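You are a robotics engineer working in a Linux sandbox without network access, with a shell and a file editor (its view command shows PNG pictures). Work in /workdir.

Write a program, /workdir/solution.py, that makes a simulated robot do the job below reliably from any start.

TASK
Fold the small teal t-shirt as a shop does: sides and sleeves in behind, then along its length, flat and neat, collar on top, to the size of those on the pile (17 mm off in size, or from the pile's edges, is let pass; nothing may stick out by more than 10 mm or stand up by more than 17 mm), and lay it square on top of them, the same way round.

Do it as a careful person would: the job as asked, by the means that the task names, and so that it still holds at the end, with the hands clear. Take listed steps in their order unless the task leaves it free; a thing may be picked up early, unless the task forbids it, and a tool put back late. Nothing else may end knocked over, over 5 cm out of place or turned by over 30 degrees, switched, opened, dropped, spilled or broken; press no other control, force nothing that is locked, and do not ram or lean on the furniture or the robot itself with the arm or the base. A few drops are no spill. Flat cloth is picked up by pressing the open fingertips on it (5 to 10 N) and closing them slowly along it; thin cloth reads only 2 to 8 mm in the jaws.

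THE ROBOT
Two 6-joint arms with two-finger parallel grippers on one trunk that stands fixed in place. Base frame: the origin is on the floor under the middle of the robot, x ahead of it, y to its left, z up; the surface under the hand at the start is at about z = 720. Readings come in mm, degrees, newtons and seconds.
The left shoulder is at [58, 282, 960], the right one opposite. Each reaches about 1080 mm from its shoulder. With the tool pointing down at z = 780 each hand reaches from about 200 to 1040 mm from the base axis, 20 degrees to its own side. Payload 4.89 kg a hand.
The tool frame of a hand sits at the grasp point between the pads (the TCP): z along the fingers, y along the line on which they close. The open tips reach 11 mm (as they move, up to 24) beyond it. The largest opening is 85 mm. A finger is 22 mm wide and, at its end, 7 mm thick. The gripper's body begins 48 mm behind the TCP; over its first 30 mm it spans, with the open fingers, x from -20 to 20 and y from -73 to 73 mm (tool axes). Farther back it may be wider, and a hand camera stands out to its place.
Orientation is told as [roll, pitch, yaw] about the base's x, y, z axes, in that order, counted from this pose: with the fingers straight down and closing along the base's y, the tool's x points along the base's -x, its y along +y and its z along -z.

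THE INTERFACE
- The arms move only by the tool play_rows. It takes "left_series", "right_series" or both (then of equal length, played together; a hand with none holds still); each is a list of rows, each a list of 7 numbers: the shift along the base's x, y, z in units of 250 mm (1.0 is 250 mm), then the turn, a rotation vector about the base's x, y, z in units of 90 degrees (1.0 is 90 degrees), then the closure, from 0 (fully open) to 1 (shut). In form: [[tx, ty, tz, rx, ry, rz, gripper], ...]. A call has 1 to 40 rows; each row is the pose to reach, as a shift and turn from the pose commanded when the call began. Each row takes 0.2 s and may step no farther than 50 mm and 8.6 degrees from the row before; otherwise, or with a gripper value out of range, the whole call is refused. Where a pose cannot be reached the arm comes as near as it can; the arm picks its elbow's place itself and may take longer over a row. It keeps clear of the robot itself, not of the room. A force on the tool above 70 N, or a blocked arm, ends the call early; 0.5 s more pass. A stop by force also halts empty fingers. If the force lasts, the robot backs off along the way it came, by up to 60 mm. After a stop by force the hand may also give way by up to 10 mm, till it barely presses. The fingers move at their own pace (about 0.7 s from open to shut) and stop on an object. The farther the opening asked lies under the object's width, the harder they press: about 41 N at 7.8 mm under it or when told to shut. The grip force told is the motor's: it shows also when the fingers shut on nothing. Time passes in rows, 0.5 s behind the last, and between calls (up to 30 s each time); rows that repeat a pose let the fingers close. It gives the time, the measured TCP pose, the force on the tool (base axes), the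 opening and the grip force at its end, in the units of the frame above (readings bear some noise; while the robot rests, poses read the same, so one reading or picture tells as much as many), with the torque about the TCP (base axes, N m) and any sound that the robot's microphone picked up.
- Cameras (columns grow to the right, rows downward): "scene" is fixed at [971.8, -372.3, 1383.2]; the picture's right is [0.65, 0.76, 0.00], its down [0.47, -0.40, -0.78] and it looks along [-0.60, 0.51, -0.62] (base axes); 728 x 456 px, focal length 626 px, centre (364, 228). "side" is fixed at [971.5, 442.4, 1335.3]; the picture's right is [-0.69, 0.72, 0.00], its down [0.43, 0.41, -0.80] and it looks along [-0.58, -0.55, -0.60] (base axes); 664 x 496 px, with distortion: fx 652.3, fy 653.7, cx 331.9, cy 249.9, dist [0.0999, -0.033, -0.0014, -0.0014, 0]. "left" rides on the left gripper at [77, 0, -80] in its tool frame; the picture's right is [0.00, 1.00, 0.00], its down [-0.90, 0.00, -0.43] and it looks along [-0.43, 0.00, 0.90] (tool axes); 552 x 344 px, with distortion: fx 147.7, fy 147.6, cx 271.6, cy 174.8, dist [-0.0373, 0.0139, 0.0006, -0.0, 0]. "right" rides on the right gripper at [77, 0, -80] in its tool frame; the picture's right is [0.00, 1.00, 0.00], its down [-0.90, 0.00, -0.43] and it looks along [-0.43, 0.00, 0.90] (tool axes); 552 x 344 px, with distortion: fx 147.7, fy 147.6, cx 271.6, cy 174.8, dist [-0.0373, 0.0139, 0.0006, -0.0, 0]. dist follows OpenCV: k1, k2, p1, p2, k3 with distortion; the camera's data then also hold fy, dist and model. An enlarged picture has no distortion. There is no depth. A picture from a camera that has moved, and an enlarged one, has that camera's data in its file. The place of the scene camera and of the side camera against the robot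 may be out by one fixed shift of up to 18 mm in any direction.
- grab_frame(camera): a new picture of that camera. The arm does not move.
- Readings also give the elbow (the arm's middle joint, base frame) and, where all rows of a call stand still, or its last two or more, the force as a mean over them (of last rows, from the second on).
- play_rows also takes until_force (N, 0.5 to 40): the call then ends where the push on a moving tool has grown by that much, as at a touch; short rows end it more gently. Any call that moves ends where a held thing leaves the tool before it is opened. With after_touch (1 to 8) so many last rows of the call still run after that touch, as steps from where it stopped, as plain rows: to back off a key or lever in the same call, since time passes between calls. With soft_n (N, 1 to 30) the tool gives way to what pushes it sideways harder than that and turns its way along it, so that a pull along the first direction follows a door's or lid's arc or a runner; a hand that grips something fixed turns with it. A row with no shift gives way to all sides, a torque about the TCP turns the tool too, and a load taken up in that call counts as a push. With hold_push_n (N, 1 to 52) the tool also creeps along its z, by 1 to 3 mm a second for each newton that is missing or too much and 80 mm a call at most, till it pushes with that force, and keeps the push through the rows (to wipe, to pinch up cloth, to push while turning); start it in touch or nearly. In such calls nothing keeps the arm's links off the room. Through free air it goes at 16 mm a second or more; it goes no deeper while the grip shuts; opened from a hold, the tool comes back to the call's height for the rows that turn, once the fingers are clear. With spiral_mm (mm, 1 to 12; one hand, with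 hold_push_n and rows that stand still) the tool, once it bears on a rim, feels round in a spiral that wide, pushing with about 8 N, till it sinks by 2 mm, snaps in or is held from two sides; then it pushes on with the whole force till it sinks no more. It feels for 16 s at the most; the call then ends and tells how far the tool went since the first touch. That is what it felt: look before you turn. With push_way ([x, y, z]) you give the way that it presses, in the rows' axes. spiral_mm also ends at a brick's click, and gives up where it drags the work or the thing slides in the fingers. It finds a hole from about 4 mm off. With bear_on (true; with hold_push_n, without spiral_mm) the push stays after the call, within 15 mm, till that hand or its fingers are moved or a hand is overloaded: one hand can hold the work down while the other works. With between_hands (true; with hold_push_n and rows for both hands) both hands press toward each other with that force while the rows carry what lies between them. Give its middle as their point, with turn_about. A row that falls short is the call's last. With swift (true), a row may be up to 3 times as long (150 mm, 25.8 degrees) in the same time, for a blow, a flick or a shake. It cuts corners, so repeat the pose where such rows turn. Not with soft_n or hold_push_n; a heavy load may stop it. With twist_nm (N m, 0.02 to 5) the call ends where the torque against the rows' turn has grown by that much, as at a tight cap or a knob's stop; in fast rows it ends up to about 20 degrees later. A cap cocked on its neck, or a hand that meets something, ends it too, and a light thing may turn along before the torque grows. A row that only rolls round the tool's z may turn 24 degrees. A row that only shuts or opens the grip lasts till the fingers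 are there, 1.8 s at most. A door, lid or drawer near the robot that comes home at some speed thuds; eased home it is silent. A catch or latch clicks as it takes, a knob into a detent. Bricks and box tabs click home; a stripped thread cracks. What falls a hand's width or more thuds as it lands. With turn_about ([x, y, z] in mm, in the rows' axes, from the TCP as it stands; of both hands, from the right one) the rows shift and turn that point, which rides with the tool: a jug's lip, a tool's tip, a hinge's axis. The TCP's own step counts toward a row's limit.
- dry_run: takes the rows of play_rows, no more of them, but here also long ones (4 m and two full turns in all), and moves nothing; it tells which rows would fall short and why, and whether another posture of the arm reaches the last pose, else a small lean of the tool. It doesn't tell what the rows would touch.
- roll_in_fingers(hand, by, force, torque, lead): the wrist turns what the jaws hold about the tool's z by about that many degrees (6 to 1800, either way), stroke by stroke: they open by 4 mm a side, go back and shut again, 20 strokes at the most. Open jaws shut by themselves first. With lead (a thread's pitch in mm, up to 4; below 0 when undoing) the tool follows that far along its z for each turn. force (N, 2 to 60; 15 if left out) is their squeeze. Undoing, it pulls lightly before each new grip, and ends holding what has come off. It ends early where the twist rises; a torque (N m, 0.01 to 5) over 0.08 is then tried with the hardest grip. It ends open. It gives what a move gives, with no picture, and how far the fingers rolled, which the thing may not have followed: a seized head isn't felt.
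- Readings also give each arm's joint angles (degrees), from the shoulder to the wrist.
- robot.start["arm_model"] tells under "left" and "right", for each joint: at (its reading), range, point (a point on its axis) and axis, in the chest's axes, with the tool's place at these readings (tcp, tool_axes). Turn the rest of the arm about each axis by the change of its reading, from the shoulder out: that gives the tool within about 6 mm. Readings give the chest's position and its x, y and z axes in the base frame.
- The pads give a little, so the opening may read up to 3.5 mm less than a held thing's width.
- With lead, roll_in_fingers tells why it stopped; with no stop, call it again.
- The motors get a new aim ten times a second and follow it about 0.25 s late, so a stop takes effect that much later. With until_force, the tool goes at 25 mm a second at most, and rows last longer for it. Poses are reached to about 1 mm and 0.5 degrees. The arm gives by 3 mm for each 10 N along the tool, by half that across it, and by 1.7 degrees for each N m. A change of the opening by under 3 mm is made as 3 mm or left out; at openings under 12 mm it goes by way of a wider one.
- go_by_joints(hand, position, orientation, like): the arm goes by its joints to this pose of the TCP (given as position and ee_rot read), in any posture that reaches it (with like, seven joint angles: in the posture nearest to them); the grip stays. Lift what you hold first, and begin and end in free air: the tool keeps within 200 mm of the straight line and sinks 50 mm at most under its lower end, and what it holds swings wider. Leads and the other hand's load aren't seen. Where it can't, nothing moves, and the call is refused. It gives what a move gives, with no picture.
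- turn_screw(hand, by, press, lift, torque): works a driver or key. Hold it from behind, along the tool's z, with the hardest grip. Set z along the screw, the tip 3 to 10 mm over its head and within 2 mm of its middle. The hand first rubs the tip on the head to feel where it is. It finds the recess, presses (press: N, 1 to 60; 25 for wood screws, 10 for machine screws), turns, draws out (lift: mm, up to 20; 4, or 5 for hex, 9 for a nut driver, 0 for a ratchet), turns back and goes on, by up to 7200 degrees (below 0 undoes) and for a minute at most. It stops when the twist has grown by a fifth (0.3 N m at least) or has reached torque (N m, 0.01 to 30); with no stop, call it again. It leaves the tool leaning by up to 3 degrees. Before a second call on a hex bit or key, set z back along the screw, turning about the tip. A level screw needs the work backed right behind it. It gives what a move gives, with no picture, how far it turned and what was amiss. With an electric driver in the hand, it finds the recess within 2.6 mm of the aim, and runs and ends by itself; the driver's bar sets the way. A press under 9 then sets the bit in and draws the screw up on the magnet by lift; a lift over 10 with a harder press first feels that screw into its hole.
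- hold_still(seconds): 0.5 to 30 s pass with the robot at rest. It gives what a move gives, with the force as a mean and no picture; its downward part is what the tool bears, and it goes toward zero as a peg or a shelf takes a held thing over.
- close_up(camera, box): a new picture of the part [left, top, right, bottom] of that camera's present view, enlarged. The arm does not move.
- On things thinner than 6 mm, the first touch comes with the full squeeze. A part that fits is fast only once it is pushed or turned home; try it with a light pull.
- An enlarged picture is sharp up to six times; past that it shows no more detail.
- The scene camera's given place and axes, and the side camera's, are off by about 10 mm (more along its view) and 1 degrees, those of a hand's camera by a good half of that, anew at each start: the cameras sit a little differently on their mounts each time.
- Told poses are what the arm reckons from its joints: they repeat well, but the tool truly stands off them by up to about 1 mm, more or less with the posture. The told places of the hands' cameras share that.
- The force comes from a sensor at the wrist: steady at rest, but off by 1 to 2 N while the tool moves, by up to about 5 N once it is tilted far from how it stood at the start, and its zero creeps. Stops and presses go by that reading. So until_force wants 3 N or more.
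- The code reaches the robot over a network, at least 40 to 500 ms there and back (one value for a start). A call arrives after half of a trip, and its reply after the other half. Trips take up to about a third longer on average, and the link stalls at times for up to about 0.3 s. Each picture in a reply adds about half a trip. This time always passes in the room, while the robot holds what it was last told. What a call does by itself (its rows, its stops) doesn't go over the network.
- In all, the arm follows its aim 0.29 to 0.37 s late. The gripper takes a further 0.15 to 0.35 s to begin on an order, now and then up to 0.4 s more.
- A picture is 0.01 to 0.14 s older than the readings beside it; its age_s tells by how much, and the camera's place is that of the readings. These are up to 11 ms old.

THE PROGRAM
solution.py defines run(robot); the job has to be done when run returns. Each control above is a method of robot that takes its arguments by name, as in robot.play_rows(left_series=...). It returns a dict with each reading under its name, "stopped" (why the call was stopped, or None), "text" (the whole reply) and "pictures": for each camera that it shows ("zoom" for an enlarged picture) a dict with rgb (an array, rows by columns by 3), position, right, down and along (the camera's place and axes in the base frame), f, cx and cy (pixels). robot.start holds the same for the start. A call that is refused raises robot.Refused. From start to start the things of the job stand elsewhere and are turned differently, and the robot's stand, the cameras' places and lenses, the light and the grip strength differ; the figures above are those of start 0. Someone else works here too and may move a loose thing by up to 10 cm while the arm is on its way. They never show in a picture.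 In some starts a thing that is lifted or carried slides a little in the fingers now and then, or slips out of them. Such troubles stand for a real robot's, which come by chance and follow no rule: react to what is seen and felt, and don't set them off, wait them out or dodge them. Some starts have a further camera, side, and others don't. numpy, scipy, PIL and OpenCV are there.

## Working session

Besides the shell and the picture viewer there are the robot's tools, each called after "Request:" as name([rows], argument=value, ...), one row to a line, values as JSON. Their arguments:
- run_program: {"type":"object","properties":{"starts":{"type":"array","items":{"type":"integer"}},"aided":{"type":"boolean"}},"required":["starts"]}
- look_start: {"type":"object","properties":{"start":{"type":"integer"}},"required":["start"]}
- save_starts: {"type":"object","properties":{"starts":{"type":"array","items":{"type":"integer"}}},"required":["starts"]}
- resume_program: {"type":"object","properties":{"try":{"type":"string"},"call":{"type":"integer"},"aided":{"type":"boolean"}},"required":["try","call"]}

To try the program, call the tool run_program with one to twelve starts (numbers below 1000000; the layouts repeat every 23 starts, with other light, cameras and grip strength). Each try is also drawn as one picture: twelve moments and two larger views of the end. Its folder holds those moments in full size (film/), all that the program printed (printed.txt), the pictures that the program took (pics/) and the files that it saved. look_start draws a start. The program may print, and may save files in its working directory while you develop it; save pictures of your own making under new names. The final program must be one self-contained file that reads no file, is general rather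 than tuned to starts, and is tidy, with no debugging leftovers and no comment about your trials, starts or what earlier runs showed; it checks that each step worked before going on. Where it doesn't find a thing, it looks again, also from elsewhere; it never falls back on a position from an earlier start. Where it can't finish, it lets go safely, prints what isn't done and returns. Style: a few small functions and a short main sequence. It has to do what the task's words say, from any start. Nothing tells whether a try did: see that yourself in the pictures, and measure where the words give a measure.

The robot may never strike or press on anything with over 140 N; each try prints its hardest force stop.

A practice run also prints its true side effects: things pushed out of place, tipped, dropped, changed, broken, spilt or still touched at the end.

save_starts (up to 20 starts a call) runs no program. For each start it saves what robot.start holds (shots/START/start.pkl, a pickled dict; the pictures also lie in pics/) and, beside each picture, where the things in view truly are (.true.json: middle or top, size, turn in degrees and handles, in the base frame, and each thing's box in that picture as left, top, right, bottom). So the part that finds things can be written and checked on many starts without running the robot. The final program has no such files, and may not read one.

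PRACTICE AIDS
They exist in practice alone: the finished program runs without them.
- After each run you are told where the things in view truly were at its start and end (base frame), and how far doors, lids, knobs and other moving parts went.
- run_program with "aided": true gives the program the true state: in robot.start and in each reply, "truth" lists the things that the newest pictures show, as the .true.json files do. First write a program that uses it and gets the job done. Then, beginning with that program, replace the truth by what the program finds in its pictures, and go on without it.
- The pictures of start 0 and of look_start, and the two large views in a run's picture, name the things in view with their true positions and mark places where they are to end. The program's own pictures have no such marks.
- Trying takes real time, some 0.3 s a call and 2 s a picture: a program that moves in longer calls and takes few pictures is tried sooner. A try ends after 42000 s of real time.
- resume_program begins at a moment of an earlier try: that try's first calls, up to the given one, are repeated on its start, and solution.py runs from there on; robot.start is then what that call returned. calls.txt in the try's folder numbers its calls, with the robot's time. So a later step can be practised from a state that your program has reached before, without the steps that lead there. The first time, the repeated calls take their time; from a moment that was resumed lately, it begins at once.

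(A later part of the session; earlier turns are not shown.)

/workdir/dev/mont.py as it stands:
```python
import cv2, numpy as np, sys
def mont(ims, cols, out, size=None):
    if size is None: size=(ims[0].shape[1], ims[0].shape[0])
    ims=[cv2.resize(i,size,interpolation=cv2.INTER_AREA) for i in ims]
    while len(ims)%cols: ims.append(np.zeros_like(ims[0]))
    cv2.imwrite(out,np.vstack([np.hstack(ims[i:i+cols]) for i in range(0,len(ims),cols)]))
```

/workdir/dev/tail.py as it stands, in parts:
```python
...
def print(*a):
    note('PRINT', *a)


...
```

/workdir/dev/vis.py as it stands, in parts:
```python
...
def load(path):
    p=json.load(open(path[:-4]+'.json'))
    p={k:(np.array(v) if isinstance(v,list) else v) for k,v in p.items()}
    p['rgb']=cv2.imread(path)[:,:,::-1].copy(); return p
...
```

Request:
run_program(starts=[324,325,326,327,328,329,330,331,332,333,334,335])

```text
start 324: the program ran to its end; ended at 318 s after 136 calls; force stops 0; side effects: none; picture: runs/039_start324/film.png
truly, at the start (base frame, mm): small teal t-shirt middle [647.0, 36.0, 746.0], its own corners (two of the hem, then the upper outer ends) [[662.0, 24.0, 721.0], [649.0, 90.0, 721.0], [641.0, 131.0, 725.0], [685.0, -55.0, 721.0]], the middle of its top edge [686.0, 145.0, 721.0], 24% lying open; folded t-shirt middle [594.0, -243.0, 772.0], turned -88.0 degrees; walnut peg middle [700.0, 474.0, 737.0], turned -90.0 degrees; walnut peg middle [650.0, 474.0, 737.0], turned -90.0 degrees; folded t-shirt middle [595.0, -241.0, 751.0], turned -87.0 degrees; walnut peg middle [700.0, 520.0, 737.0], turned -90.0 degrees; walnut peg middle [650.0, 520.0, 737.0], turned -90.0 degrees; peg holder middle [675.0, 520.0, 729.0], turned -90.0 degrees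; folded t-shirt middle [601.0, -248.0, 730.0], turned -89.0 degrees; walnut peg middle [700.0, 566.0, 737.0], turned -90.0 degrees; walnut peg middle [650.0, 566.0, 737.0], turned -90.0 degrees; raised panel middle [547.0, 525.0, 729.0], turned -90.0 degrees; raised panel middle [455.0, 525.0, 729.0], turned -90.0 degrees
truly, at the end (base frame, mm): small teal t-shirt middle [585.0, -248.0, 794.0], its own corners (two of the hem, then the upper outer ends) [[676.0, -182.0, 787.0], [674.0, -264.0, 790.0], [651.0, -287.0, 794.0], [632.0, -264.0, 802.0]], the middle of its top edge [704.0, -258.0, 784.0], 28% lying open; folded t-shirt middle [594.0, -243.0, 772.0], turned -88.0 degrees; folded t-shirt middle [595.0, -241.0, 751.0], turned -87.0 degrees; walnut peg middle [650.0, 520.0, 737.0], turned -90.0 degrees; walnut peg middle [650.0, 566.0, 737.0], turned -90.0 degrees; walnut peg middle [650.0, 474.0, 737.0], turned -90.0 degrees; walnut peg middle [700.0, 520.0, 737.0], turned -90.0 degrees; walnut peg middle [700.0, 566.0, 737.0], turned -90.0 degrees; folded t-shirt middle [601.0, -248.0, 730.0], turned -89.0 degrees; walnut peg middle [700.0, 474.0, 737.0], turned -90.0 degrees; peg holder middle [675.0, 520.0, 729.0], turned -90.0 degrees; raised panel middle [547.0, 525.0, 729.0], turned -90.0 degrees; raised panel middle [455.0, 525.0, 729.0], turned -90.0 degrees

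start 325: the program ran to its end; ended at 385 s after 152 calls; force stops 0; side effects: none; picture: runs/039_start325/film.png
truly, at the start (base frame, mm): small teal t-shirt middle [656.0, 61.0, 746.0], its own corners (two of the hem, then the upper outer ends) [[673.0, 55.0, 721.0], [638.0, 112.0, 721.0], [616.0, 147.0, 725.0], [723.0, -11.0, 721.0]], the middle of its top edge [653.0, 176.0, 721.0], 24% lying open; folded t-shirt middle [639.0, -298.0, 772.0], turned -94.0 degrees; folded t-shirt middle [638.0, -300.0, 751.0], turned -93.0 degrees; folded t-shirt middle [643.0, -308.0, 730.0], turned -96.0 degrees; walnut peg middle [700.0, 424.0, 737.0], turned -90.0 degrees; raised panel middle [597.0, 475.0, 729.0], turned -90.0 degrees; raised panel middle [505.0, 475.0, 729.0], turned -90.0 degrees; walnut peg middle [700.0, 470.0, 737.0], turned -90.0 degrees; walnut peg middle [750.0, 424.0, 737.0], turned -90.0 degrees; walnut peg middle [750.0, 470.0, 737.0], turned -90.0 degrees; peg holder middle [725.0, 470.0, 729.0], turned -90.0 degrees; walnut peg middle [700.0, 516.0, 737.0], turned -90.0 degrees; walnut peg middle [750.0, 516.0, 737.0], turned -90.0 degrees
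truly, at the end (base frame, mm): small teal t-shirt middle [627.0, -295.0, 794.0], its own corners (two of the hem, then the upper outer ends) [[715.0, -264.0, 787.0], [717.0, -326.0, 787.0], [679.0, -245.0, 795.0], [674.0, -360.0, 804.0]], the middle of its top edge [744.0, -309.0, 784.0], 27% lying open; folded t-shirt middle [639.0, -298.0, 772.0], turned -94.0 degrees; folded t-shirt middle [638.0, -300.0, 751.0], turned -93.0 degrees; walnut peg middle [700.0, 470.0, 737.0], turned -90.0 degrees; walnut peg middle [700.0, 516.0, 737.0], turned -90.0 degrees; walnut peg middle [700.0, 424.0, 737.0], turned -90.0 degrees; walnut peg middle [750.0, 470.0, 737.0], turned -90.0 degrees; walnut peg middle [750.0, 516.0, 737.0], turned -90.0 degrees; walnut peg middle [750.0, 424.0, 737.0], turned -90.0 degrees; folded t-shirt middle [643.0, -308.0, 730.0], turned -96.0 degrees; peg holder middle [725.0, 470.0, 729.0], turned -90.0 degrees; raised panel middle [597.0, 475.0, 729.0], turned -90.0 degrees; raised panel middle [505.0, 475.0, 729.0], turned -90.0 degrees

start 326: the program ran to its end; ended at 344 s after 148 calls; force stops 0; side effects: none; picture: runs/039_start326/film.png
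truly, at the start (base frame, mm): small teal t-shirt middle [733.0, -87.0, 746.0], its own corners (two of the hem, then the upper outer ends) [[749.0, -97.0, 721.0], [727.0, -34.0, 721.0], [712.0, 6.0, 725.0], [784.0, -172.0, 721.0]], the middle of its top edge [755.0, 26.0, 721.0], 24% lying open; raised panel middle [605.0, 375.0, 729.0], turned -90.0 degrees; folded t-shirt middle [757.0, -342.0, 772.0], turned -96.0 degrees; folded t-shirt middle [755.0, -346.0, 751.0], turned -95.0 degrees; raised panel middle [697.0, 375.0, 729.0], turned -90.0 degrees; walnut peg middle [800.0, 324.0, 737.0], turned -90.0 degrees; folded t-shirt middle [761.0, -354.0, 730.0], turned -97.0 degrees; walnut peg middle [800.0, 370.0, 737.0], turned -90.0 degrees; walnut peg middle [850.0, 324.0, 737.0], turned -90.0 degrees; peg holder middle [825.0, 370.0, 729.0], turned -90.0 degrees; walnut peg middle [800.0, 416.0, 737.0], turned -90.0 degrees
truly, at the end (base frame, mm): small teal t-shirt middle [746.0, -345.0, 794.0], its own corners (two of the hem, then the upper outer ends) [[834.0, -306.0, 789.0], [840.0, -414.0, 787.0], [795.0, -278.0, 794.0], [794.0, -356.0, 791.0]], the middle of its top edge [859.0, -362.0, 784.0], 27% lying open; folded t-shirt middle [755.0, -346.0, 772.0], turned -97.0 degrees; folded t-shirt middle [754.0, -350.0, 751.0], turned -96.0 degrees; walnut peg middle [800.0, 416.0, 737.0], turned -90.0 degrees; walnut peg middle [800.0, 370.0, 737.0], turned -90.0 degrees; folded t-shirt middle [759.0, -358.0, 730.0], turned -98.0 degrees; walnut peg middle [850.0, 416.0, 737.0], turned -90.0 degrees; walnut peg middle [850.0, 370.0, 737.0], turned -90.0 degrees; walnut peg middle [800.0, 324.0, 737.0], turned -90.0 degrees; peg holder middle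 [825.0, 370.0, 729.0], turned -90.0 degrees; walnut peg middle [850.0, 324.0, 737.0], turned -90.0 degrees; raised panel middle [697.0, 375.0, 729.0], turned -90.0 degrees; raised panel middle [605.0, 375.0, 729.0], turned -90.0 degrees

start 327: the program ran to its end; ended at 303 s after 136 calls; force stops 0; side effects: none; picture: runs/039_start327/film.png
truly, at the start (base frame, mm): small teal t-shirt middle [641.0, 24.0, 746.0], its own corners (two of the hem, then the upper outer ends) [[658.0, 16.0, 721.0], [629.0, 77.0, 721.0], [611.0, 114.0, 725.0], [700.0, -55.0, 721.0]], the middle of its top edge [651.0, 139.0, 721.0], 24% lying open; walnut peg middle [700.0, 474.0, 737.0], turned -90.0 degrees; walnut peg middle [700.0, 520.0, 737.0], turned -90.0 degrees; raised panel middle [597.0, 525.0, 729.0], turned -90.0 degrees; walnut peg middle [750.0, 474.0, 737.0], turned -90.0 degrees; walnut peg middle [700.0, 566.0, 737.0], turned -90.0 degrees; walnut peg middle [750.0, 520.0, 737.0], turned -90.0 degrees; peg holder middle [725.0, 520.0, 729.0], turned -90.0 degrees; walnut peg middle [750.0, 566.0, 737.0], turned -90.0 degrees; raised panel middle [505.0, 525.0, 729.0], turned -90.0 degrees; folded t-shirt middle [769.0, -194.0, 772.0], turned -107.0 degrees; folded t-shirt middle [766.0, -197.0, 751.0], turned -106.0 degrees; folded t-shirt middle [770.0, -202.0, 730.0], turned -108.0 degrees
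truly, at the end (base frame, mm): small teal t-shirt middle [756.0, -190.0, 794.0], its own corners (two of the hem, then the upper outer ends) [[842.0, -187.0, 787.0], [832.0, -235.0, 788.0], [814.0, -204.0, 788.0], [817.0, -203.0, 796.0]], the middle of its top edge [863.0, -225.0, 784.0], 27% lying open; folded t-shirt middle [770.0, -196.0, 772.0], turned -107.0 degrees; walnut peg middle [700.0, 566.0, 737.0], turned -90.0 degrees; folded t-shirt middle [767.0, -198.0, 751.0], turned -106.0 degrees; walnut peg middle [700.0, 520.0, 737.0], turned -90.0 degrees; walnut peg middle [750.0, 566.0, 737.0], turned -90.0 degrees; walnut peg middle [750.0, 520.0, 737.0], turned -90.0 degrees; walnut peg middle [700.0, 474.0, 737.0], turned -90.0 degrees; peg holder middle [725.0, 520.0, 729.0], turned -90.0 degrees; walnut peg middle [750.0, 474.0, 737.0], turned -90.0 degrees; folded t-shirt middle [771.0, -203.0, 730.0], turned -108.0 degrees; raised panel middle [597.0, 525.0, 729.0], turned -90.0 degrees; raised panel middle [505.0, 525.0, 729.0], turned -90.0 degrees

start 328: the program ran to its end; ended at 314 s after 139 calls; force stops 0; side effects: none; picture: runs/039_start328/film.png
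truly, at the start (base frame, mm): small teal t-shirt middle [717.0, 109.0, 746.0], its own corners (two of the hem, then the upper outer ends) [[735.0, 104.0, 721.0], [698.0, 159.0, 721.0], [675.0, 194.0, 725.0], [787.0, 39.0, 721.0]], the middle of its top edge [711.0, 224.0, 721.0], 24% lying open; folded t-shirt middle [756.0, -104.0, 772.0], turned -94.0 degrees; folded t-shirt middle [755.0, -106.0, 751.0], turned -93.0 degrees; folded t-shirt middle [760.0, -114.0, 730.0], turned -95.0 degrees; walnut peg middle [700.0, 524.0, 737.0], turned -90.0 degrees; raised panel middle [597.0, 575.0, 729.0], turned -90.0 degrees; raised panel middle [505.0, 575.0, 729.0], turned -90.0 degrees; walnut peg middle [700.0, 570.0, 737.0], turned -90.0 degrees; walnut peg middle [750.0, 524.0, 737.0], turned -90.0 degrees; peg holder middle [725.0, 570.0, 729.0], turned -90.0 degrees; walnut peg middle [750.0, 570.0, 737.0], turned -90.0 degrees; walnut peg middle [700.0, 616.0, 737.0], turned -90.0 degrees
truly, at the end (base frame, mm): small teal t-shirt middle [744.0, -104.0, 794.0], its own corners (two of the hem, then the upper outer ends) [[850.0, -37.0, 790.0], [829.0, -140.0, 789.0], [804.0, -112.0, 788.0], [787.0, -171.0, 799.0]], the middle of its top edge [860.0, -105.0, 784.0], 29% lying open; folded t-shirt middle [756.0, -104.0, 772.0], turned -94.0 degrees; walnut peg middle [700.0, 616.0, 737.0], turned -90.0 degrees; folded t-shirt middle [755.0, -106.0, 751.0], turned -93.0 degrees; walnut peg middle [700.0, 570.0, 737.0], turned -90.0 degrees; walnut peg middle [750.0, 616.0, 737.0], turned -90.0 degrees; walnut peg middle [750.0, 570.0, 737.0], turned -90.0 degrees; walnut peg middle [700.0, 524.0, 737.0], turned -90.0 degrees; peg holder middle [725.0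, 570.0, 729.0], turned -90.0 degrees; walnut peg middle [750.0, 524.0, 737.0], turned -90.0 degrees; folded t-shirt middle [760.0, -114.0, 730.0], turned -95.0 degrees; raised panel middle [597.0, 575.0, 729.0], turned -90.0 degrees; raised panel middle [505.0, 575.0, 729.0], turned -90.0 degrees

start 329: the program ran to its end; ended at 302 s after 136 calls; force stops 0; side effects: none; picture: runs/039_start329/film.png
truly, at the start (base frame, mm): small teal t-shirt middle [811.0, 45.0, 746.0], its own corners (two of the hem, then the upper outer ends) [[828.0, 36.0, 721.0], [802.0, 98.0, 721.0], [785.0, 137.0, 725.0], [866.0, -37.0, 721.0]], the middle of its top edge [827.0, 159.0, 721.0], 24% lying open; walnut peg middle [800.0, 424.0, 737.0], turned -90.0 degrees; raised panel middle [697.0, 475.0, 729.0], turned -90.0 degrees; walnut peg middle [800.0, 470.0, 737.0], turned -90.0 degrees; raised panel middle [605.0, 475.0, 729.0], turned -90.0 degrees; walnut peg middle [850.0, 424.0, 737.0], turned -90.0 degrees; folded t-shirt middle [842.0, -223.0, 772.0], turned -81.0 degrees; walnut peg middle [800.0, 516.0, 737.0], turned -90.0 degrees; peg holder middle [825.0, 470.0, 729.0], turned -90.0 degrees; walnut peg middle [850.0, 470.0, 737.0], turned -90.0 degrees; folded t-shirt middle [842.0, -218.0, 751.0], turned -80.0 degrees; walnut peg middle [850.0, 516.0, 737.0], turned -90.0 degrees; folded t-shirt middle [849.0, -222.0, 730.0], turned -83.0 degrees
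truly, at the end (base frame, mm): small teal t-shirt middle [834.0, -228.0, 793.0], its own corners (two of the hem, then the upper outer ends) [[926.0, -155.0, 788.0], [913.0, -248.0, 790.0], [899.0, -210.0, 788.0], [886.0, -268.0, 800.0]], the middle of its top edge [948.0, -197.0, 784.0], 28% lying open; folded t-shirt middle [842.0, -223.0, 772.0], turned -81.0 degrees; folded t-shirt middle [842.0, -218.0, 751.0], turned -80.0 degrees; walnut peg middle [800.0, 516.0, 737.0], turned -90.0 degrees; walnut peg middle [800.0, 470.0, 737.0], turned -90.0 degrees; walnut peg middle [850.0, 516.0, 737.0], turned -90.0 degrees; walnut peg middle [850.0, 470.0, 737.0], turned -90.0 degrees; walnut peg middle [800.0, 424.0, 737.0], turned -90.0 degrees; folded t-shirt middle [849.0, -222.0, 730.0], turned -83.0 degrees; peg holder middle [825.0, 470.0, 729.0], turned -90.0 degrees; walnut peg middle [850.0, 424.0, 737.0], turned -90.0 degrees; raised panel middle [697.0, 475.0, 729.0], turned -90.0 degrees; raised panel middle [605.0, 475.0, 729.0], turned -90.0 degrees

start 330: the program ran to its end; ended at 404 s after 163 calls; force stops 0; side effects: none; picture: runs/039_start330/film.png
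truly, at the start (base frame, mm): small teal t-shirt middle [676.0, 181.0, 746.0], its own corners (two of the hem, then the upper outer ends) [[693.0, 174.0, 721.0], [661.0, 232.0, 721.0], [640.0, 269.0, 725.0], [740.0, 105.0, 721.0]], the middle of its top edge [679.0, 296.0, 721.0], 24% lying open; walnut peg middle [650.0, 524.0, 737.0], turned -90.0 degrees; folded t-shirt middle [686.0, -173.0, 772.0], turned -84.0 degrees; walnut peg middle [650.0, 570.0, 737.0], turned -90.0 degrees; walnut peg middle [700.0, 524.0, 737.0], turned -90.0 degrees; raised panel middle [547.0, 575.0, 729.0], turned -90.0 degrees; folded t-shirt middle [687.0, -168.0, 751.0], turned -83.0 degrees; walnut peg middle [700.0, 570.0, 737.0], turned -90.0 degrees; peg holder middle [675.0, 570.0, 729.0], turned -90.0 degrees; walnut peg middle [650.0, 616.0, 737.0], turned -90.0 degrees; raised panel middle [455.0, 575.0, 729.0], turned -90.0 degrees; walnut peg middle [700.0, 616.0, 737.0], turned -90.0 degrees; folded t-shirt middle [694.0, -175.0, 730.0], turned -86.0 degrees
truly, at the end (base frame, mm): small teal t-shirt middle [674.0, -181.0, 793.0], its own corners (two of the hem, then the upper outer ends) [[760.0, -156.0, 788.0], [758.0, -198.0, 789.0], [738.0, -210.0, 795.0], [737.0, -150.0, 793.0]], the middle of its top edge [791.0, -180.0, 784.0], 28% lying open; folded t-shirt middle [684.0, -178.0, 772.0], turned -86.0 degrees; folded t-shirt middle [685.0, -174.0, 751.0], turned -85.0 degrees; walnut peg middle [650.0, 616.0, 737.0], turned -90.0 degrees; walnut peg middle [650.0, 570.0, 737.0], turned -90.0 degrees; walnut peg middle [700.0, 616.0, 737.0], turned -90.0 degrees; walnut peg middle [700.0, 570.0, 737.0], turned -90.0 degrees; walnut peg middle [650.0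, 524.0, 737.0], turned -90.0 degrees; folded t-shirt middle [692.0, -180.0, 730.0], turned -87.0 degrees; peg holder middle [675.0, 570.0, 729.0], turned -90.0 degrees; walnut peg middle [700.0, 524.0, 737.0], turned -90.0 degrees; raised panel middle [547.0, 575.0, 729.0], turned -90.0 degrees; raised panel middle [455.0, 575.0, 729.0], turned -90.0 degrees

start 331: the program ran to its end; ended at 428 s after 167 calls; force stops 0; side effects: none; picture: runs/039_start331/film.png
truly, at the start (base frame, mm): small teal t-shirt middle [805.0, 252.0, 746.0], its own corners (two of the hem, then the upper outer ends) [[819.0, 239.0, 721.0], [811.0, 306.0, 721.0], [805.0, 347.0, 725.0], [836.0, 158.0, 721.0]], the middle of its top edge [851.0, 358.0, 721.0], 24% lying open; folded t-shirt middle [824.0, -130.0, 772.0], turned -79.0 degrees; folded t-shirt middle [824.0, -125.0, 751.0], turned -78.0 degrees; raised panel middle [605.0, 625.0, 729.0], turned -90.0 degrees; folded t-shirt middle [831.0, -130.0, 730.0], turned -81.0 degrees; walnut peg middle [800.0, 574.0, 737.0], turned -90.0 degrees; raised panel middle [697.0, 625.0, 729.0], turned -90.0 degrees; walnut peg middle [800.0, 620.0, 737.0], turned -90.0 degrees; walnut peg middle [850.0, 574.0, 737.0], turned -90.0 degrees
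truly, at the end (base frame, mm): small teal t-shirt middle [799.0, -137.0, 794.0], its own corners (two of the hem, then the upper outer ends) [[883.0, -97.0, 791.0], [908.0, -166.0, 788.0], [820.0, -94.0, 793.0], [861.0, -120.0, 798.0]], the middle of its top edge [911.0, -128.0, 784.0], 27% lying open; folded t-shirt middle [813.0, -138.0, 772.0], turned -82.0 degrees; folded t-shirt middle [815.0, -134.0, 751.0], turned -80.0 degrees; walnut peg middle [800.0, 666.0, 737.0], turned -90.0 degrees; walnut peg middle [800.0, 620.0, 737.0], turned -90.0 degrees; walnut peg middle [850.0, 666.0, 737.0], turned -90.0 degrees; walnut peg middle [850.0, 620.0, 737.0], turned -90.0 degrees; folded t-shirt middle [822.0, -138.0, 730.0], turned -82.0 degrees; walnut peg middle [800.0, 574.0, 737.0], turned -90.0 degrees; peg holder middle [825.0, 620.0, 729.0], turned -90.0 degrees; walnut peg middle [850.0, 574.0, 737.0], turned -90.0 degrees; raised panel middle [697.0, 625.0, 729.0], turned -90.0 degrees; raised panel middle [605.0, 625.0, 729.0], turned -90.0 degrees

start 332: the program ran to its end; ended at 413 s after 169 calls; force stops 0; side effects: none; picture: runs/039_start332/film.png
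truly, at the start (base frame, mm): small teal t-shirt middle [652.0, -416.0, 746.0], its own corners (two of the hem, then the upper outer ends) [[662.0, -432.0, 721.0], [669.0, -366.0, 721.0], [673.0, -324.0, 725.0], [661.0, -515.0, 721.0]], the middle of its top edge [720.0, -324.0, 721.0], 24% lying open; folded t-shirt middle [419.0, -681.0, 772.0], turned -126.0 degrees; folded t-shirt middle [423.0, -678.0, 751.0], turned -125.0 degrees; folded t-shirt middle [425.0, -686.0, 730.0], turned -128.0 degrees; raised panel middle [799.0, 14.0, 729.0], turned -135.0 degrees; raised panel middle [864.0, -51.0, 729.0], turned -135.0 degrees
truly, at the end (base frame, mm): small teal t-shirt middle [387.0, -667.0, 793.0], its own corners (two of the hem, then the upper outer ends) [[469.0, -598.0, 750.0], [384.0, -764.0, 790.0], [434.0, -713.0, 787.0], [472.0, -666.0, 783.0]], the middle of its top edge [472.0, -749.0, 782.0], 33% lying open; folded t-shirt middle [392.0, -665.0, 772.0], turned -129.0 degrees; folded t-shirt middle [396.0, -662.0, 751.0], turned -128.0 degrees; walnut peg middle [966.0, -94.0, 737.0], turned -135.0 degrees; walnut peg middle [933.0, -127.0, 737.0], turned -135.0 degrees; folded t-shirt middle [397.0, -671.0, 730.0], turned -129.0 degrees; walnut peg middle [901.0, -159.0, 737.0], turned -135.0 degrees; walnut peg middle [1001.0, -130.0, 737.0], turned -135.0 degrees; walnut peg middle [969.0, -162.0, 737.0], turned -135.0 degrees; raised panel middle [864.0, -51.0, 729.0], turned -135.0 degrees; peg holder middle [951.0, -145.0, 729.0], turned -135.0 degrees; walnut peg middle [936.0, -195.0, 737.0], turned -135.0 degrees
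Not done: the shirt lies on the pile, but is off the pile's size or edges

start 333: the program ran to its end; ended at 319 s after 149 calls; force stops 0; side effects: none; picture: runs/039_start333/film.png
truly, at the start (base frame, mm): small teal t-shirt middle [598.0, -149.0, 746.0], its own corners (two of the hem, then the upper outer ends) [[612.0, -162.0, 721.0], [604.0, -95.0, 721.0], [599.0, -54.0, 725.0], [628.0, -243.0, 721.0]], the middle of its top edge [645.0, -43.0, 721.0], 24% lying open; folded t-shirt middle [663.0, -503.0, 772.0], turned -95.0 degrees; walnut peg middle [600.0, 224.0, 737.0], turned -90.0 degrees; walnut peg middle [650.0, 224.0, 737.0], turned -90.0 degrees; folded t-shirt middle [662.0, -506.0, 751.0], turned -94.0 degrees; walnut peg middle [600.0, 270.0, 737.0], turned -90.0 degrees; walnut peg middle [650.0, 270.0, 737.0], turned -90.0 degrees; raised panel middle [497.0, 275.0, 729.0], turned -90.0 degrees; peg holder middle [625.0, 270.0, 729.0], turned -90.0 degrees; folded t-shirt middle [667.0, -514.0, 730.0], turned -97.0 degrees; walnut peg middle [600.0, 316.0, 737.0], turned -90.0 degrees; walnut peg middle [650.0, 316.0, 737.0], turned -90.0 degrees; raised panel middle [405.0, 275.0, 729.0], turned -90.0 degrees
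truly, at the end (base frame, mm): small teal t-shirt middle [647.0, -503.0, 794.0], its own corners (two of the hem, then the upper outer ends) [[745.0, -497.0, 786.0], [719.0, -543.0, 791.0], [701.0, -439.0, 791.0], [703.0, -532.0, 795.0]], the middle of its top edge [766.0, -509.0, 784.0], 26% lying open; folded t-shirt middle [660.0, -506.0, 772.0], turned -97.0 degrees; walnut peg middle [600.0, 316.0, 737.0], turned -90.0 degrees; folded t-shirt middle [658.0, -510.0, 751.0], turned -96.0 degrees; walnut peg middle [600.0, 270.0, 737.0], turned -90.0 degrees; walnut peg middle [650.0, 316.0, 737.0], turned -90.0 degrees; walnut peg middle [650.0, 270.0, 737.0], turned -90.0 degrees; walnut peg middle [600.0, 224.0, 737.0], turned -90.0 degrees; peg holder middle [625.0, 270.0, 729.0], turned -90.0 degrees; walnut peg middle [650.0, 224.0, 737.0], turned -90.0 degrees; folded t-shirt middle [663.0, -517.0, 730.0], turned -98.0 degrees; raised panel middle [497.0, 275.0, 729.0], turned -90.0 degrees; raised panel middle [405.0, 275.0, 729.0], turned -90.0 degrees

start 334: the program ran to its end; ended at 360 s after 148 calls; force stops 0; side effects: none; picture: runs/039_start334/film.png
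truly, at the start (base frame, mm): small teal t-shirt middle [760.0, 11.0, 746.0], its own corners (two of the hem, then the upper outer ends) [[779.0, 11.0, 721.0], [726.0, 52.0, 721.0], [692.0, 77.0, 725.0], [848.0, -33.0, 721.0]], the middle of its top edge [717.0, 118.0, 721.0], 24% lying open; walnut peg middle [750.0, 374.0, 737.0], turned -90.0 degrees; walnut peg middle [750.0, 420.0, 737.0], turned -90.0 degrees; walnut peg middle [800.0, 374.0, 737.0], turned -90.0 degrees; raised panel middle [647.0, 425.0, 729.0], turned -90.0 degrees; walnut peg middle [750.0, 466.0, 737.0], turned -90.0 degrees; walnut peg middle [800.0, 420.0, 737.0], turned -90.0 degrees; peg holder middle [775.0, 420.0, 729.0], turned -90.0 degrees; walnut peg middle [800.0, 466.0, 737.0], turned -90.0 degrees; raised panel middle [555.0, 425.0, 729.0], turned -90.0 degrees; folded t-shirt middle [752.0, -337.0, 772.0], turned -76.0 degrees; folded t-shirt middle [752.0, -334.0, 751.0], turned -75.0 degrees
truly, at the end (base frame, mm): small teal t-shirt middle [739.0, -347.0, 794.0], its own corners (two of the hem, then the upper outer ends) [[831.0, -278.0, 784.0], [820.0, -361.0, 790.0], [812.0, -365.0, 794.0], [788.0, -412.0, 799.0]], the middle of its top edge [852.0, -316.0, 784.0], 28% lying open; folded t-shirt middle [751.0, -341.0, 772.0], turned -78.0 degrees; folded t-shirt middle [751.0, -337.0, 751.0], turned -77.0 degrees; walnut peg middle [750.0, 466.0, 737.0], turned -90.0 degrees; walnut peg middle [750.0, 420.0, 737.0], turned -90.0 degrees; walnut peg middle [800.0, 466.0, 737.0], turned -90.0 degrees; walnut peg middle [800.0, 420.0, 737.0], turned -90.0 degrees; folded t-shirt middle [758.0, -340.0, 730.0], turned -79.0 degrees; walnut peg middle [750.0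, 374.0, 737.0], turned -90.0 degrees; peg holder middle [775.0, 420.0, 729.0], turned -90.0 degrees; walnut peg middle [800.0, 374.0, 737.0], turned -90.0 degrees; raised panel middle [647.0, 425.0, 729.0], turned -90.0 degrees; raised panel middle [555.0, 425.0, 729.0], turned -90.0 degrees

start 335: the program ran to its end; ended at 350 s after 151 calls; force stops 0; side effects: none; picture: runs/039_start335/film.png
truly, at the start (base frame, mm): small teal t-shirt middle [784.0, 91.0, 746.0], its own corners (two of the hem, then the upper outer ends) [[801.0, 82.0, 721.0], [775.0, 144.0, 721.0], [758.0, 182.0, 725.0], [840.0, 9.0, 721.0]], the middle of its top edge [799.0, 205.0, 721.0], 24% lying open; folded t-shirt middle [807.0, -228.0, 772.0], turned -59.0 degrees; folded t-shirt middle [805.0, -233.0, 751.0], turned -58.0 degrees; folded t-shirt middle [814.0, -235.0, 730.0], turned -61.0 degrees; raised panel middle [655.0, 525.0, 729.0], turned -90.0 degrees; raised panel middle [747.0, 525.0, 729.0], turned -90.0 degrees
truly, at the end (base frame, mm): small teal t-shirt middle [798.0, -244.0, 794.0], its own corners (two of the hem, then the upper outer ends) [[856.0, -200.0, 784.0], [873.0, -249.0, 787.0], [817.0, -180.0, 794.0], [885.0, -267.0, 798.0]], the middle of its top edge [903.0, -178.0, 784.0], 28% lying open; folded t-shirt middle [803.0, -231.0, 772.0], turned -60.0 degrees; folded t-shirt middle [801.0, -236.0, 751.0], turned -59.0 degrees; walnut peg middle [850.0, 566.0, 737.0], turned -90.0 degrees; walnut peg middle [850.0, 520.0, 737.0], turned -90.0 degrees; folded t-shirt middle [810.0, -239.0, 730.0], turned -61.0 degrees; walnut peg middle [900.0, 566.0, 737.0], turned -90.0 degrees; walnut peg middle [900.0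, 520.0, 737.0], turned -90.0 degrees; walnut peg middle [850.0, 474.0, 737.0], turned -90.0 degrees; peg holder middle [875.0, 520.0, 729.0], turned -90.0 degrees; walnut peg middle [900.0, 474.0, 737.0], turned -90.0 degrees; raised panel middle [747.0, 525.0, 729.0], turned -90.0 degrees; raised panel middle [655.0, 525.0, 729.0], turned -90.0 degrees
```

```bash
cd /workdir/dev; cp p_act.py p_act_039.py; cp p_base.py p_base_039.py; python3 te.py 039
```

```text
s324  L2  size 236 x 195 | near   0 far   6 left   2 right   4 | L [-8 -8 -2  0  4] R [-8 -6 -2  4  4] slid 1 mm 0 deg 
s325  L3  size 233 x 180 | near   2 far   2 left  -4 right  -4 | L [-6 -6 -8 -4 -8] R [-24 -18 -10  -6  -2] 
s326  L4  size 232 x 185 | near   2 far   2 left  -2 right  -2 | L [-14  -8  -6  -2 -16] R [-14  -6  -4  -2  -2] slid 59 mm 0 deg 
s327  L5  size 229 x 183 | near   4 far  -4 left  -2 right  -4 | L [-10  -2  -2  -4  -8] R [-8 -8 -4 -2 -2] slid 2 mm -0 deg 
s328  L6  size 233 x 203 | near   4 far  -0 left   8 right   6 | L [-8 -2  4 10  6] R [-10  -8   0   4   8] slid 1 mm 1 deg 
s329  L7  size 237 x 192 | near   2 far   6 left   2 right   0 | L [-8 -8 -4  0  4] R [-8 -4 -2  2 -2] slid 0 mm 0 deg 
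s330  L8  size 236 x 190 | near   4 far   2 left  -6 right   6 | L [-4 -6 -6 -8 -8] R [-10  -6   0   6   8] slid 58 mm -0 deg 
s331  L9  size 228 x 183 | near   4 far  -4 left  -2 right  -4 | L [-2 -2 -2 -2 -6] R [-10 -12  -6  -6  -4] slid 82 mm -0 deg 
s332  L10 size 244 x 224 | near   4 far  12 left  20 right  16 | L [  0  14  20 -14 -14] R [-2 10 14 18 16] slid 157 mm 1 deg Not done: the shirt lies on the pile, but is off the pile's size or edges
s333  L11 size 235 x 180 | near   2 far   4 left  -0 right  -8 | L [-14  -8  -4   0   0] R [-14 -10  -8 -16 -18] slid 98 mm -0 deg 
s334  L12 size 238 x 192 | near   4 far   4 left   4 right  -0 | L [-4  0  2  4  4] R [-12  -8  -6   0   0] slid 56 mm 0 deg 
s335  L13 size 245 x 181 | near   4 far  12 left -12 right   4 | L [-16 -14 -14 -12 -12] R [-6 -4  0  4  6] slid 76 mm -0 deg 
```

View /workdir/dev/v.png

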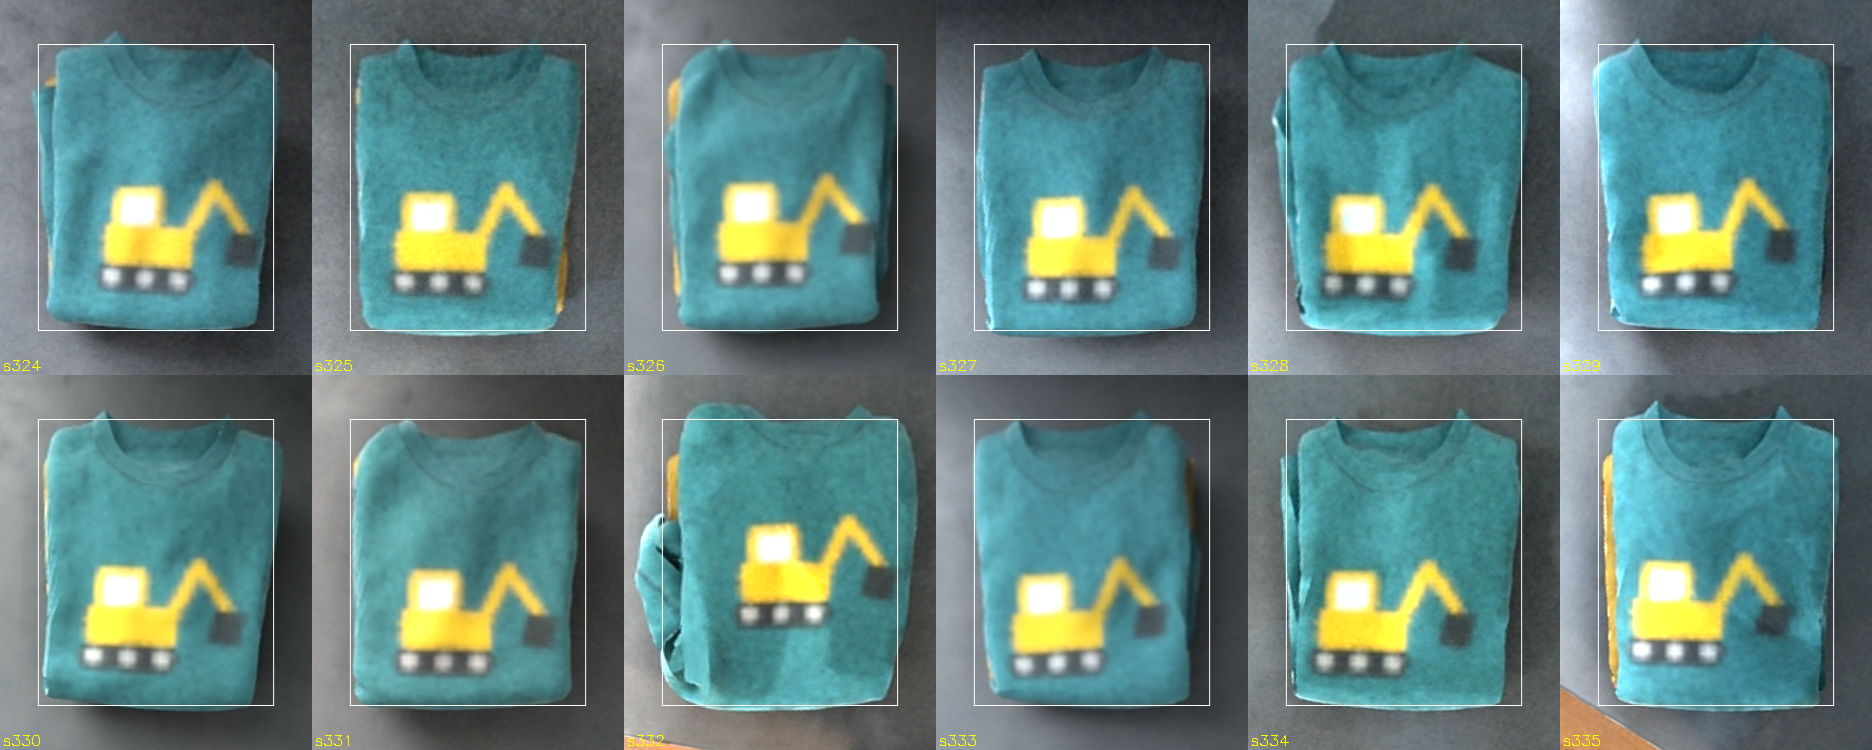

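```bash
cd /workdir/dev; python3 tk.py 039; cut -c1-150 ../runs/039_start332/calls.txt | sed -n '85,170p'
```

```text
85 190.0 s play_rows
86 192.1 s play_rows
87 192.2 s grab_frame
88 193.1 s play_rows
89 193.2 s grab_frame
90 195.2 s play_rows
91 197.0 s play_rows
92 200.3 s play_rows
93 200.4 s close_up
94 202.8 s play_rows
95 202.9 s close_up
96 207.9 s play_rows
97 208.0 s close_up
98 209.7 s play_rows
99 211.6 s play_rows
100 213.4 s play_rows
101 215.5 s play_rows
102 219.4 s play_rows
103 219.5 s close_up
104 223.5 s play_rows
105 223.6 s close_up
106 225.3 s play_rows
107 227.4 s play_rows
108 229.5 s play_rows
109 229.6 s grab_frame
110 230.5 s play_rows
111 230.6 s grab_frame
112 232.5 s play_rows
113 234.4 s play_rows
114 238.5 s play_rows
115 238.6 s close_up
116 242.0 s play_rows
117 243.7 s play_rows
118 244.5 s play_rows
119 245.4 s play_rows
120 246.3 s play_rows
121 250.7 s play_rows
122 252.6 s play_rows
123 257.7 s play_rows
124 257.8 s close_up
125 262.8 s play_rows
126 262.9 s close_up
127 263.0 s close_up
128 264.9 s play_rows
129 268.4 s play_rows
130 272.4 s play_rows
131 275.0 s play_rows
132 282.5 s play_rows
133 282.6 s close_up
134 286.9 s play_rows
135 286.9 s close_up
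136 300.0 s play_rows
137 301.0 s play_rows
138 304.8 s play_rows
139 310.3 s play_rows
140 311.3 s play_rows
141 315.2 s play_rows
142 315.3 s close_up
143 320.9 s play_rows
144 322.6 s play_rows
145 324.4 s play_rows
146 325.3 s play_rows
147 327.4 s play_rows
148 328.9 s play_rows
149 330.6 s play_rows
150 332.8 s play_rows
151 335.7 s play_rows
152 343.2 s play_rows
153 345.3 s play_rows
154 346.4 s play_rows
155 351.7 s play_rows
156 356.6 s play_rows
157 360.1 s play_rows
158 365.1 s play_rows
159 368.6 s play_rows
160 373.7 s play_rows
161 377.3 s play_rows
162 382.2 s play_rows
163 387.4 s play_rows
164 387.4 s close_up
165 389.6 s play_rows
166 394.4 s play_rows
167 407.8 s play_rows
168 409.3 s play_rows
169 412.6 s play_rows
```

View /workdir/dev/v.png

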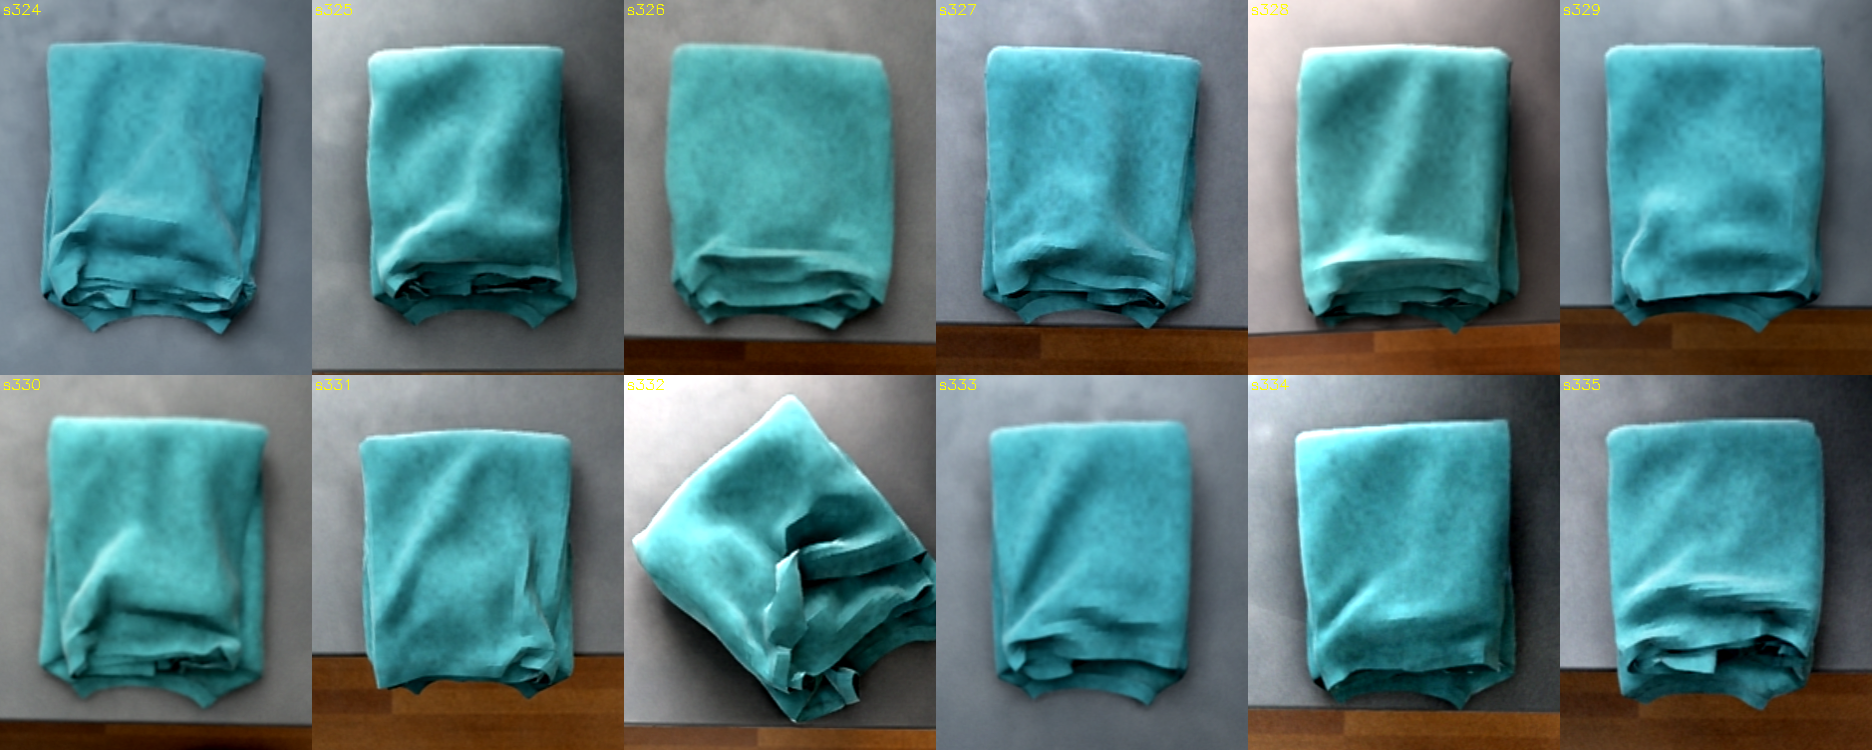

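View /workdir/runs/039_start332/film.png

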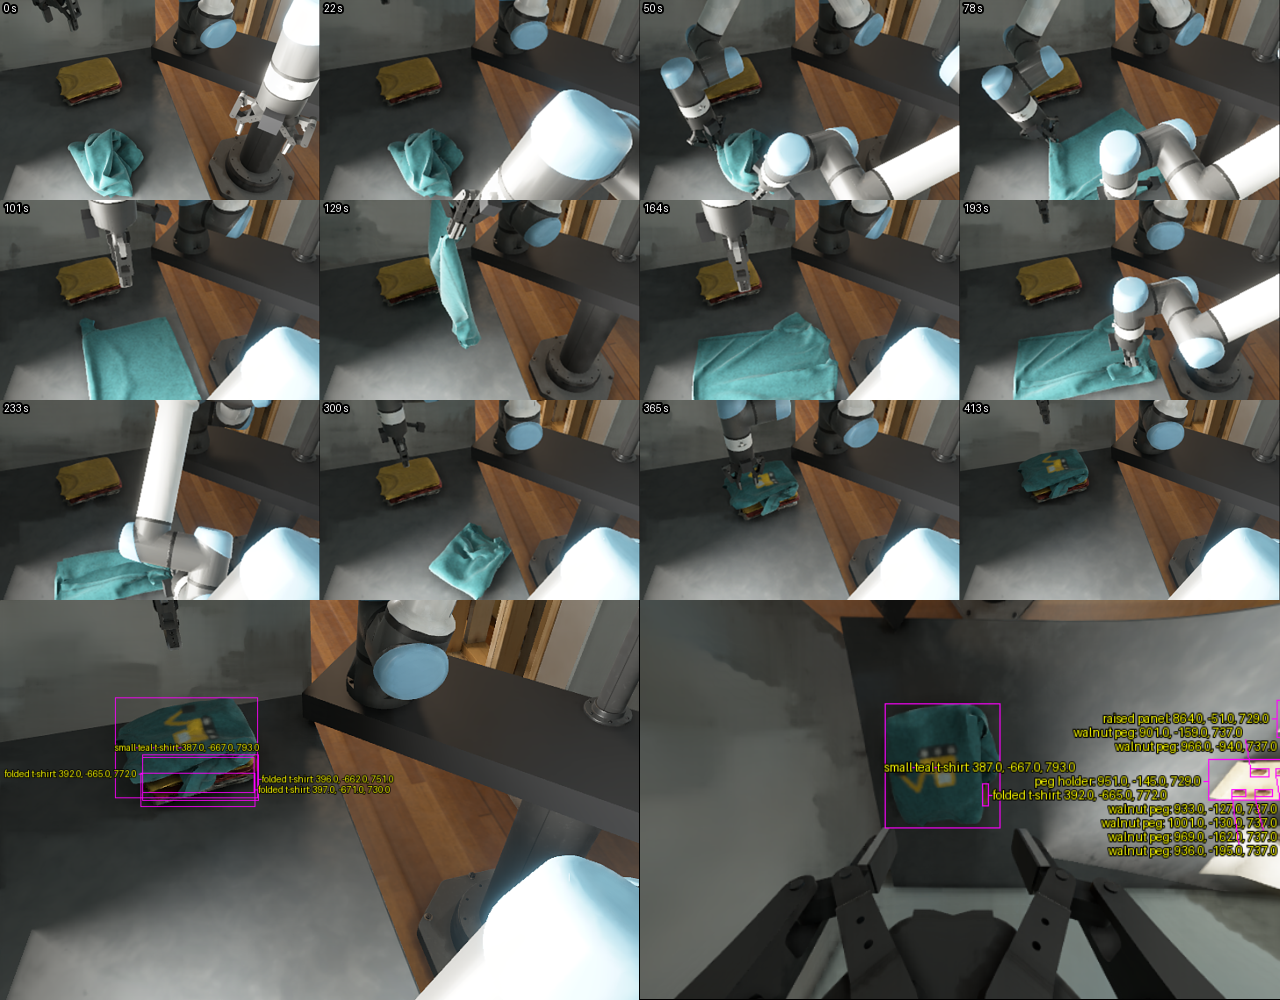

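```bash
cd /workdir/dev; ls ../runs/039_start332/pics/*zoom.png | tail -14; python3 - <<'P'
import glob,cv2,numpy as np,json
Z=sorted(glob.glob('../runs/039_start332/pics/*zoom.png'))[-12:-3]
from mont import mont
ims=[]
for z in Z:
    im=cv2.imread(z); j=json.load(open(z[:-3]+'json')); print(z[-12:],np.round(j['position']),np.round(j['along'],2),np.round(j['down'],2))
    im=cv2.resize(np.clip(im*1.6,0,255).astype(np.uint8),(600,380)); cv2.putText(im,z[-12:],(2,14),0,.5,(0,255,255)); ims.append(im)
mont(ims,3,'v2.png',(600,380))
P
```

```text
../runs/039_start332/pics/104_zoom.png
../runs/039_start332/pics/115_zoom.png
../runs/039_start332/pics/117_zoom.png
../runs/039_start332/pics/120_zoom.png
../runs/039_start332/pics/127_zoom.png
../runs/039_start332/pics/129_zoom.png
../runs/039_start332/pics/140_zoom.png
../runs/039_start332/pics/150_zoom.png
../runs/039_start332/pics/153_zoom.png
../runs/039_start332/pics/154_zoom.png
../runs/039_start332/pics/161_zoom.png
../runs/039_start332/pics/163_zoom.png
../runs/039_start332/pics/171_zoom.png
../runs/039_start332/pics/197_zoom.png
117_zoom.png [ 508. -211. 1193.] [ 0.41 -0.44 -0.8 ] [ 0.58 -0.55  0.6 ]
120_zoom.png [ 584. -513.  932.] [ 0.32 -0.29 -0.9 ] [ 0.61 -0.66  0.43]
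127_zoom.png [ 584. -290. 1208.] [ 0.31 -0.3  -0.9 ] [ 0.64 -0.63  0.43]
129_zoom.png [ 418. -348.  933.] [ 0.33 -0.28 -0.9 ] [ 0.6  -0.67  0.43]
140_zoom.png [ 584. -290. 1208.] [ 0.31 -0.3  -0.9 ] [ 0.64 -0.63  0.43]
150_zoom.png [ 611. -244. 1208.] [ 0.31 -0.3  -0.9 ] [ 0.64 -0.63  0.43]
153_zoom.png [ 800. -156.  854.] [ 0.53 -0.78 -0.32] [ 0.36 -0.14  0.92]
154_zoom.png [ 882. -432.  919.] [-0.09  0.57 -0.81] [0.09 0.82 0.57]
161_zoom.png [ 504. -238. 1122.] [ 0.31 -0.31 -0.9 ] [ 0.64 -0.63  0.43]
```

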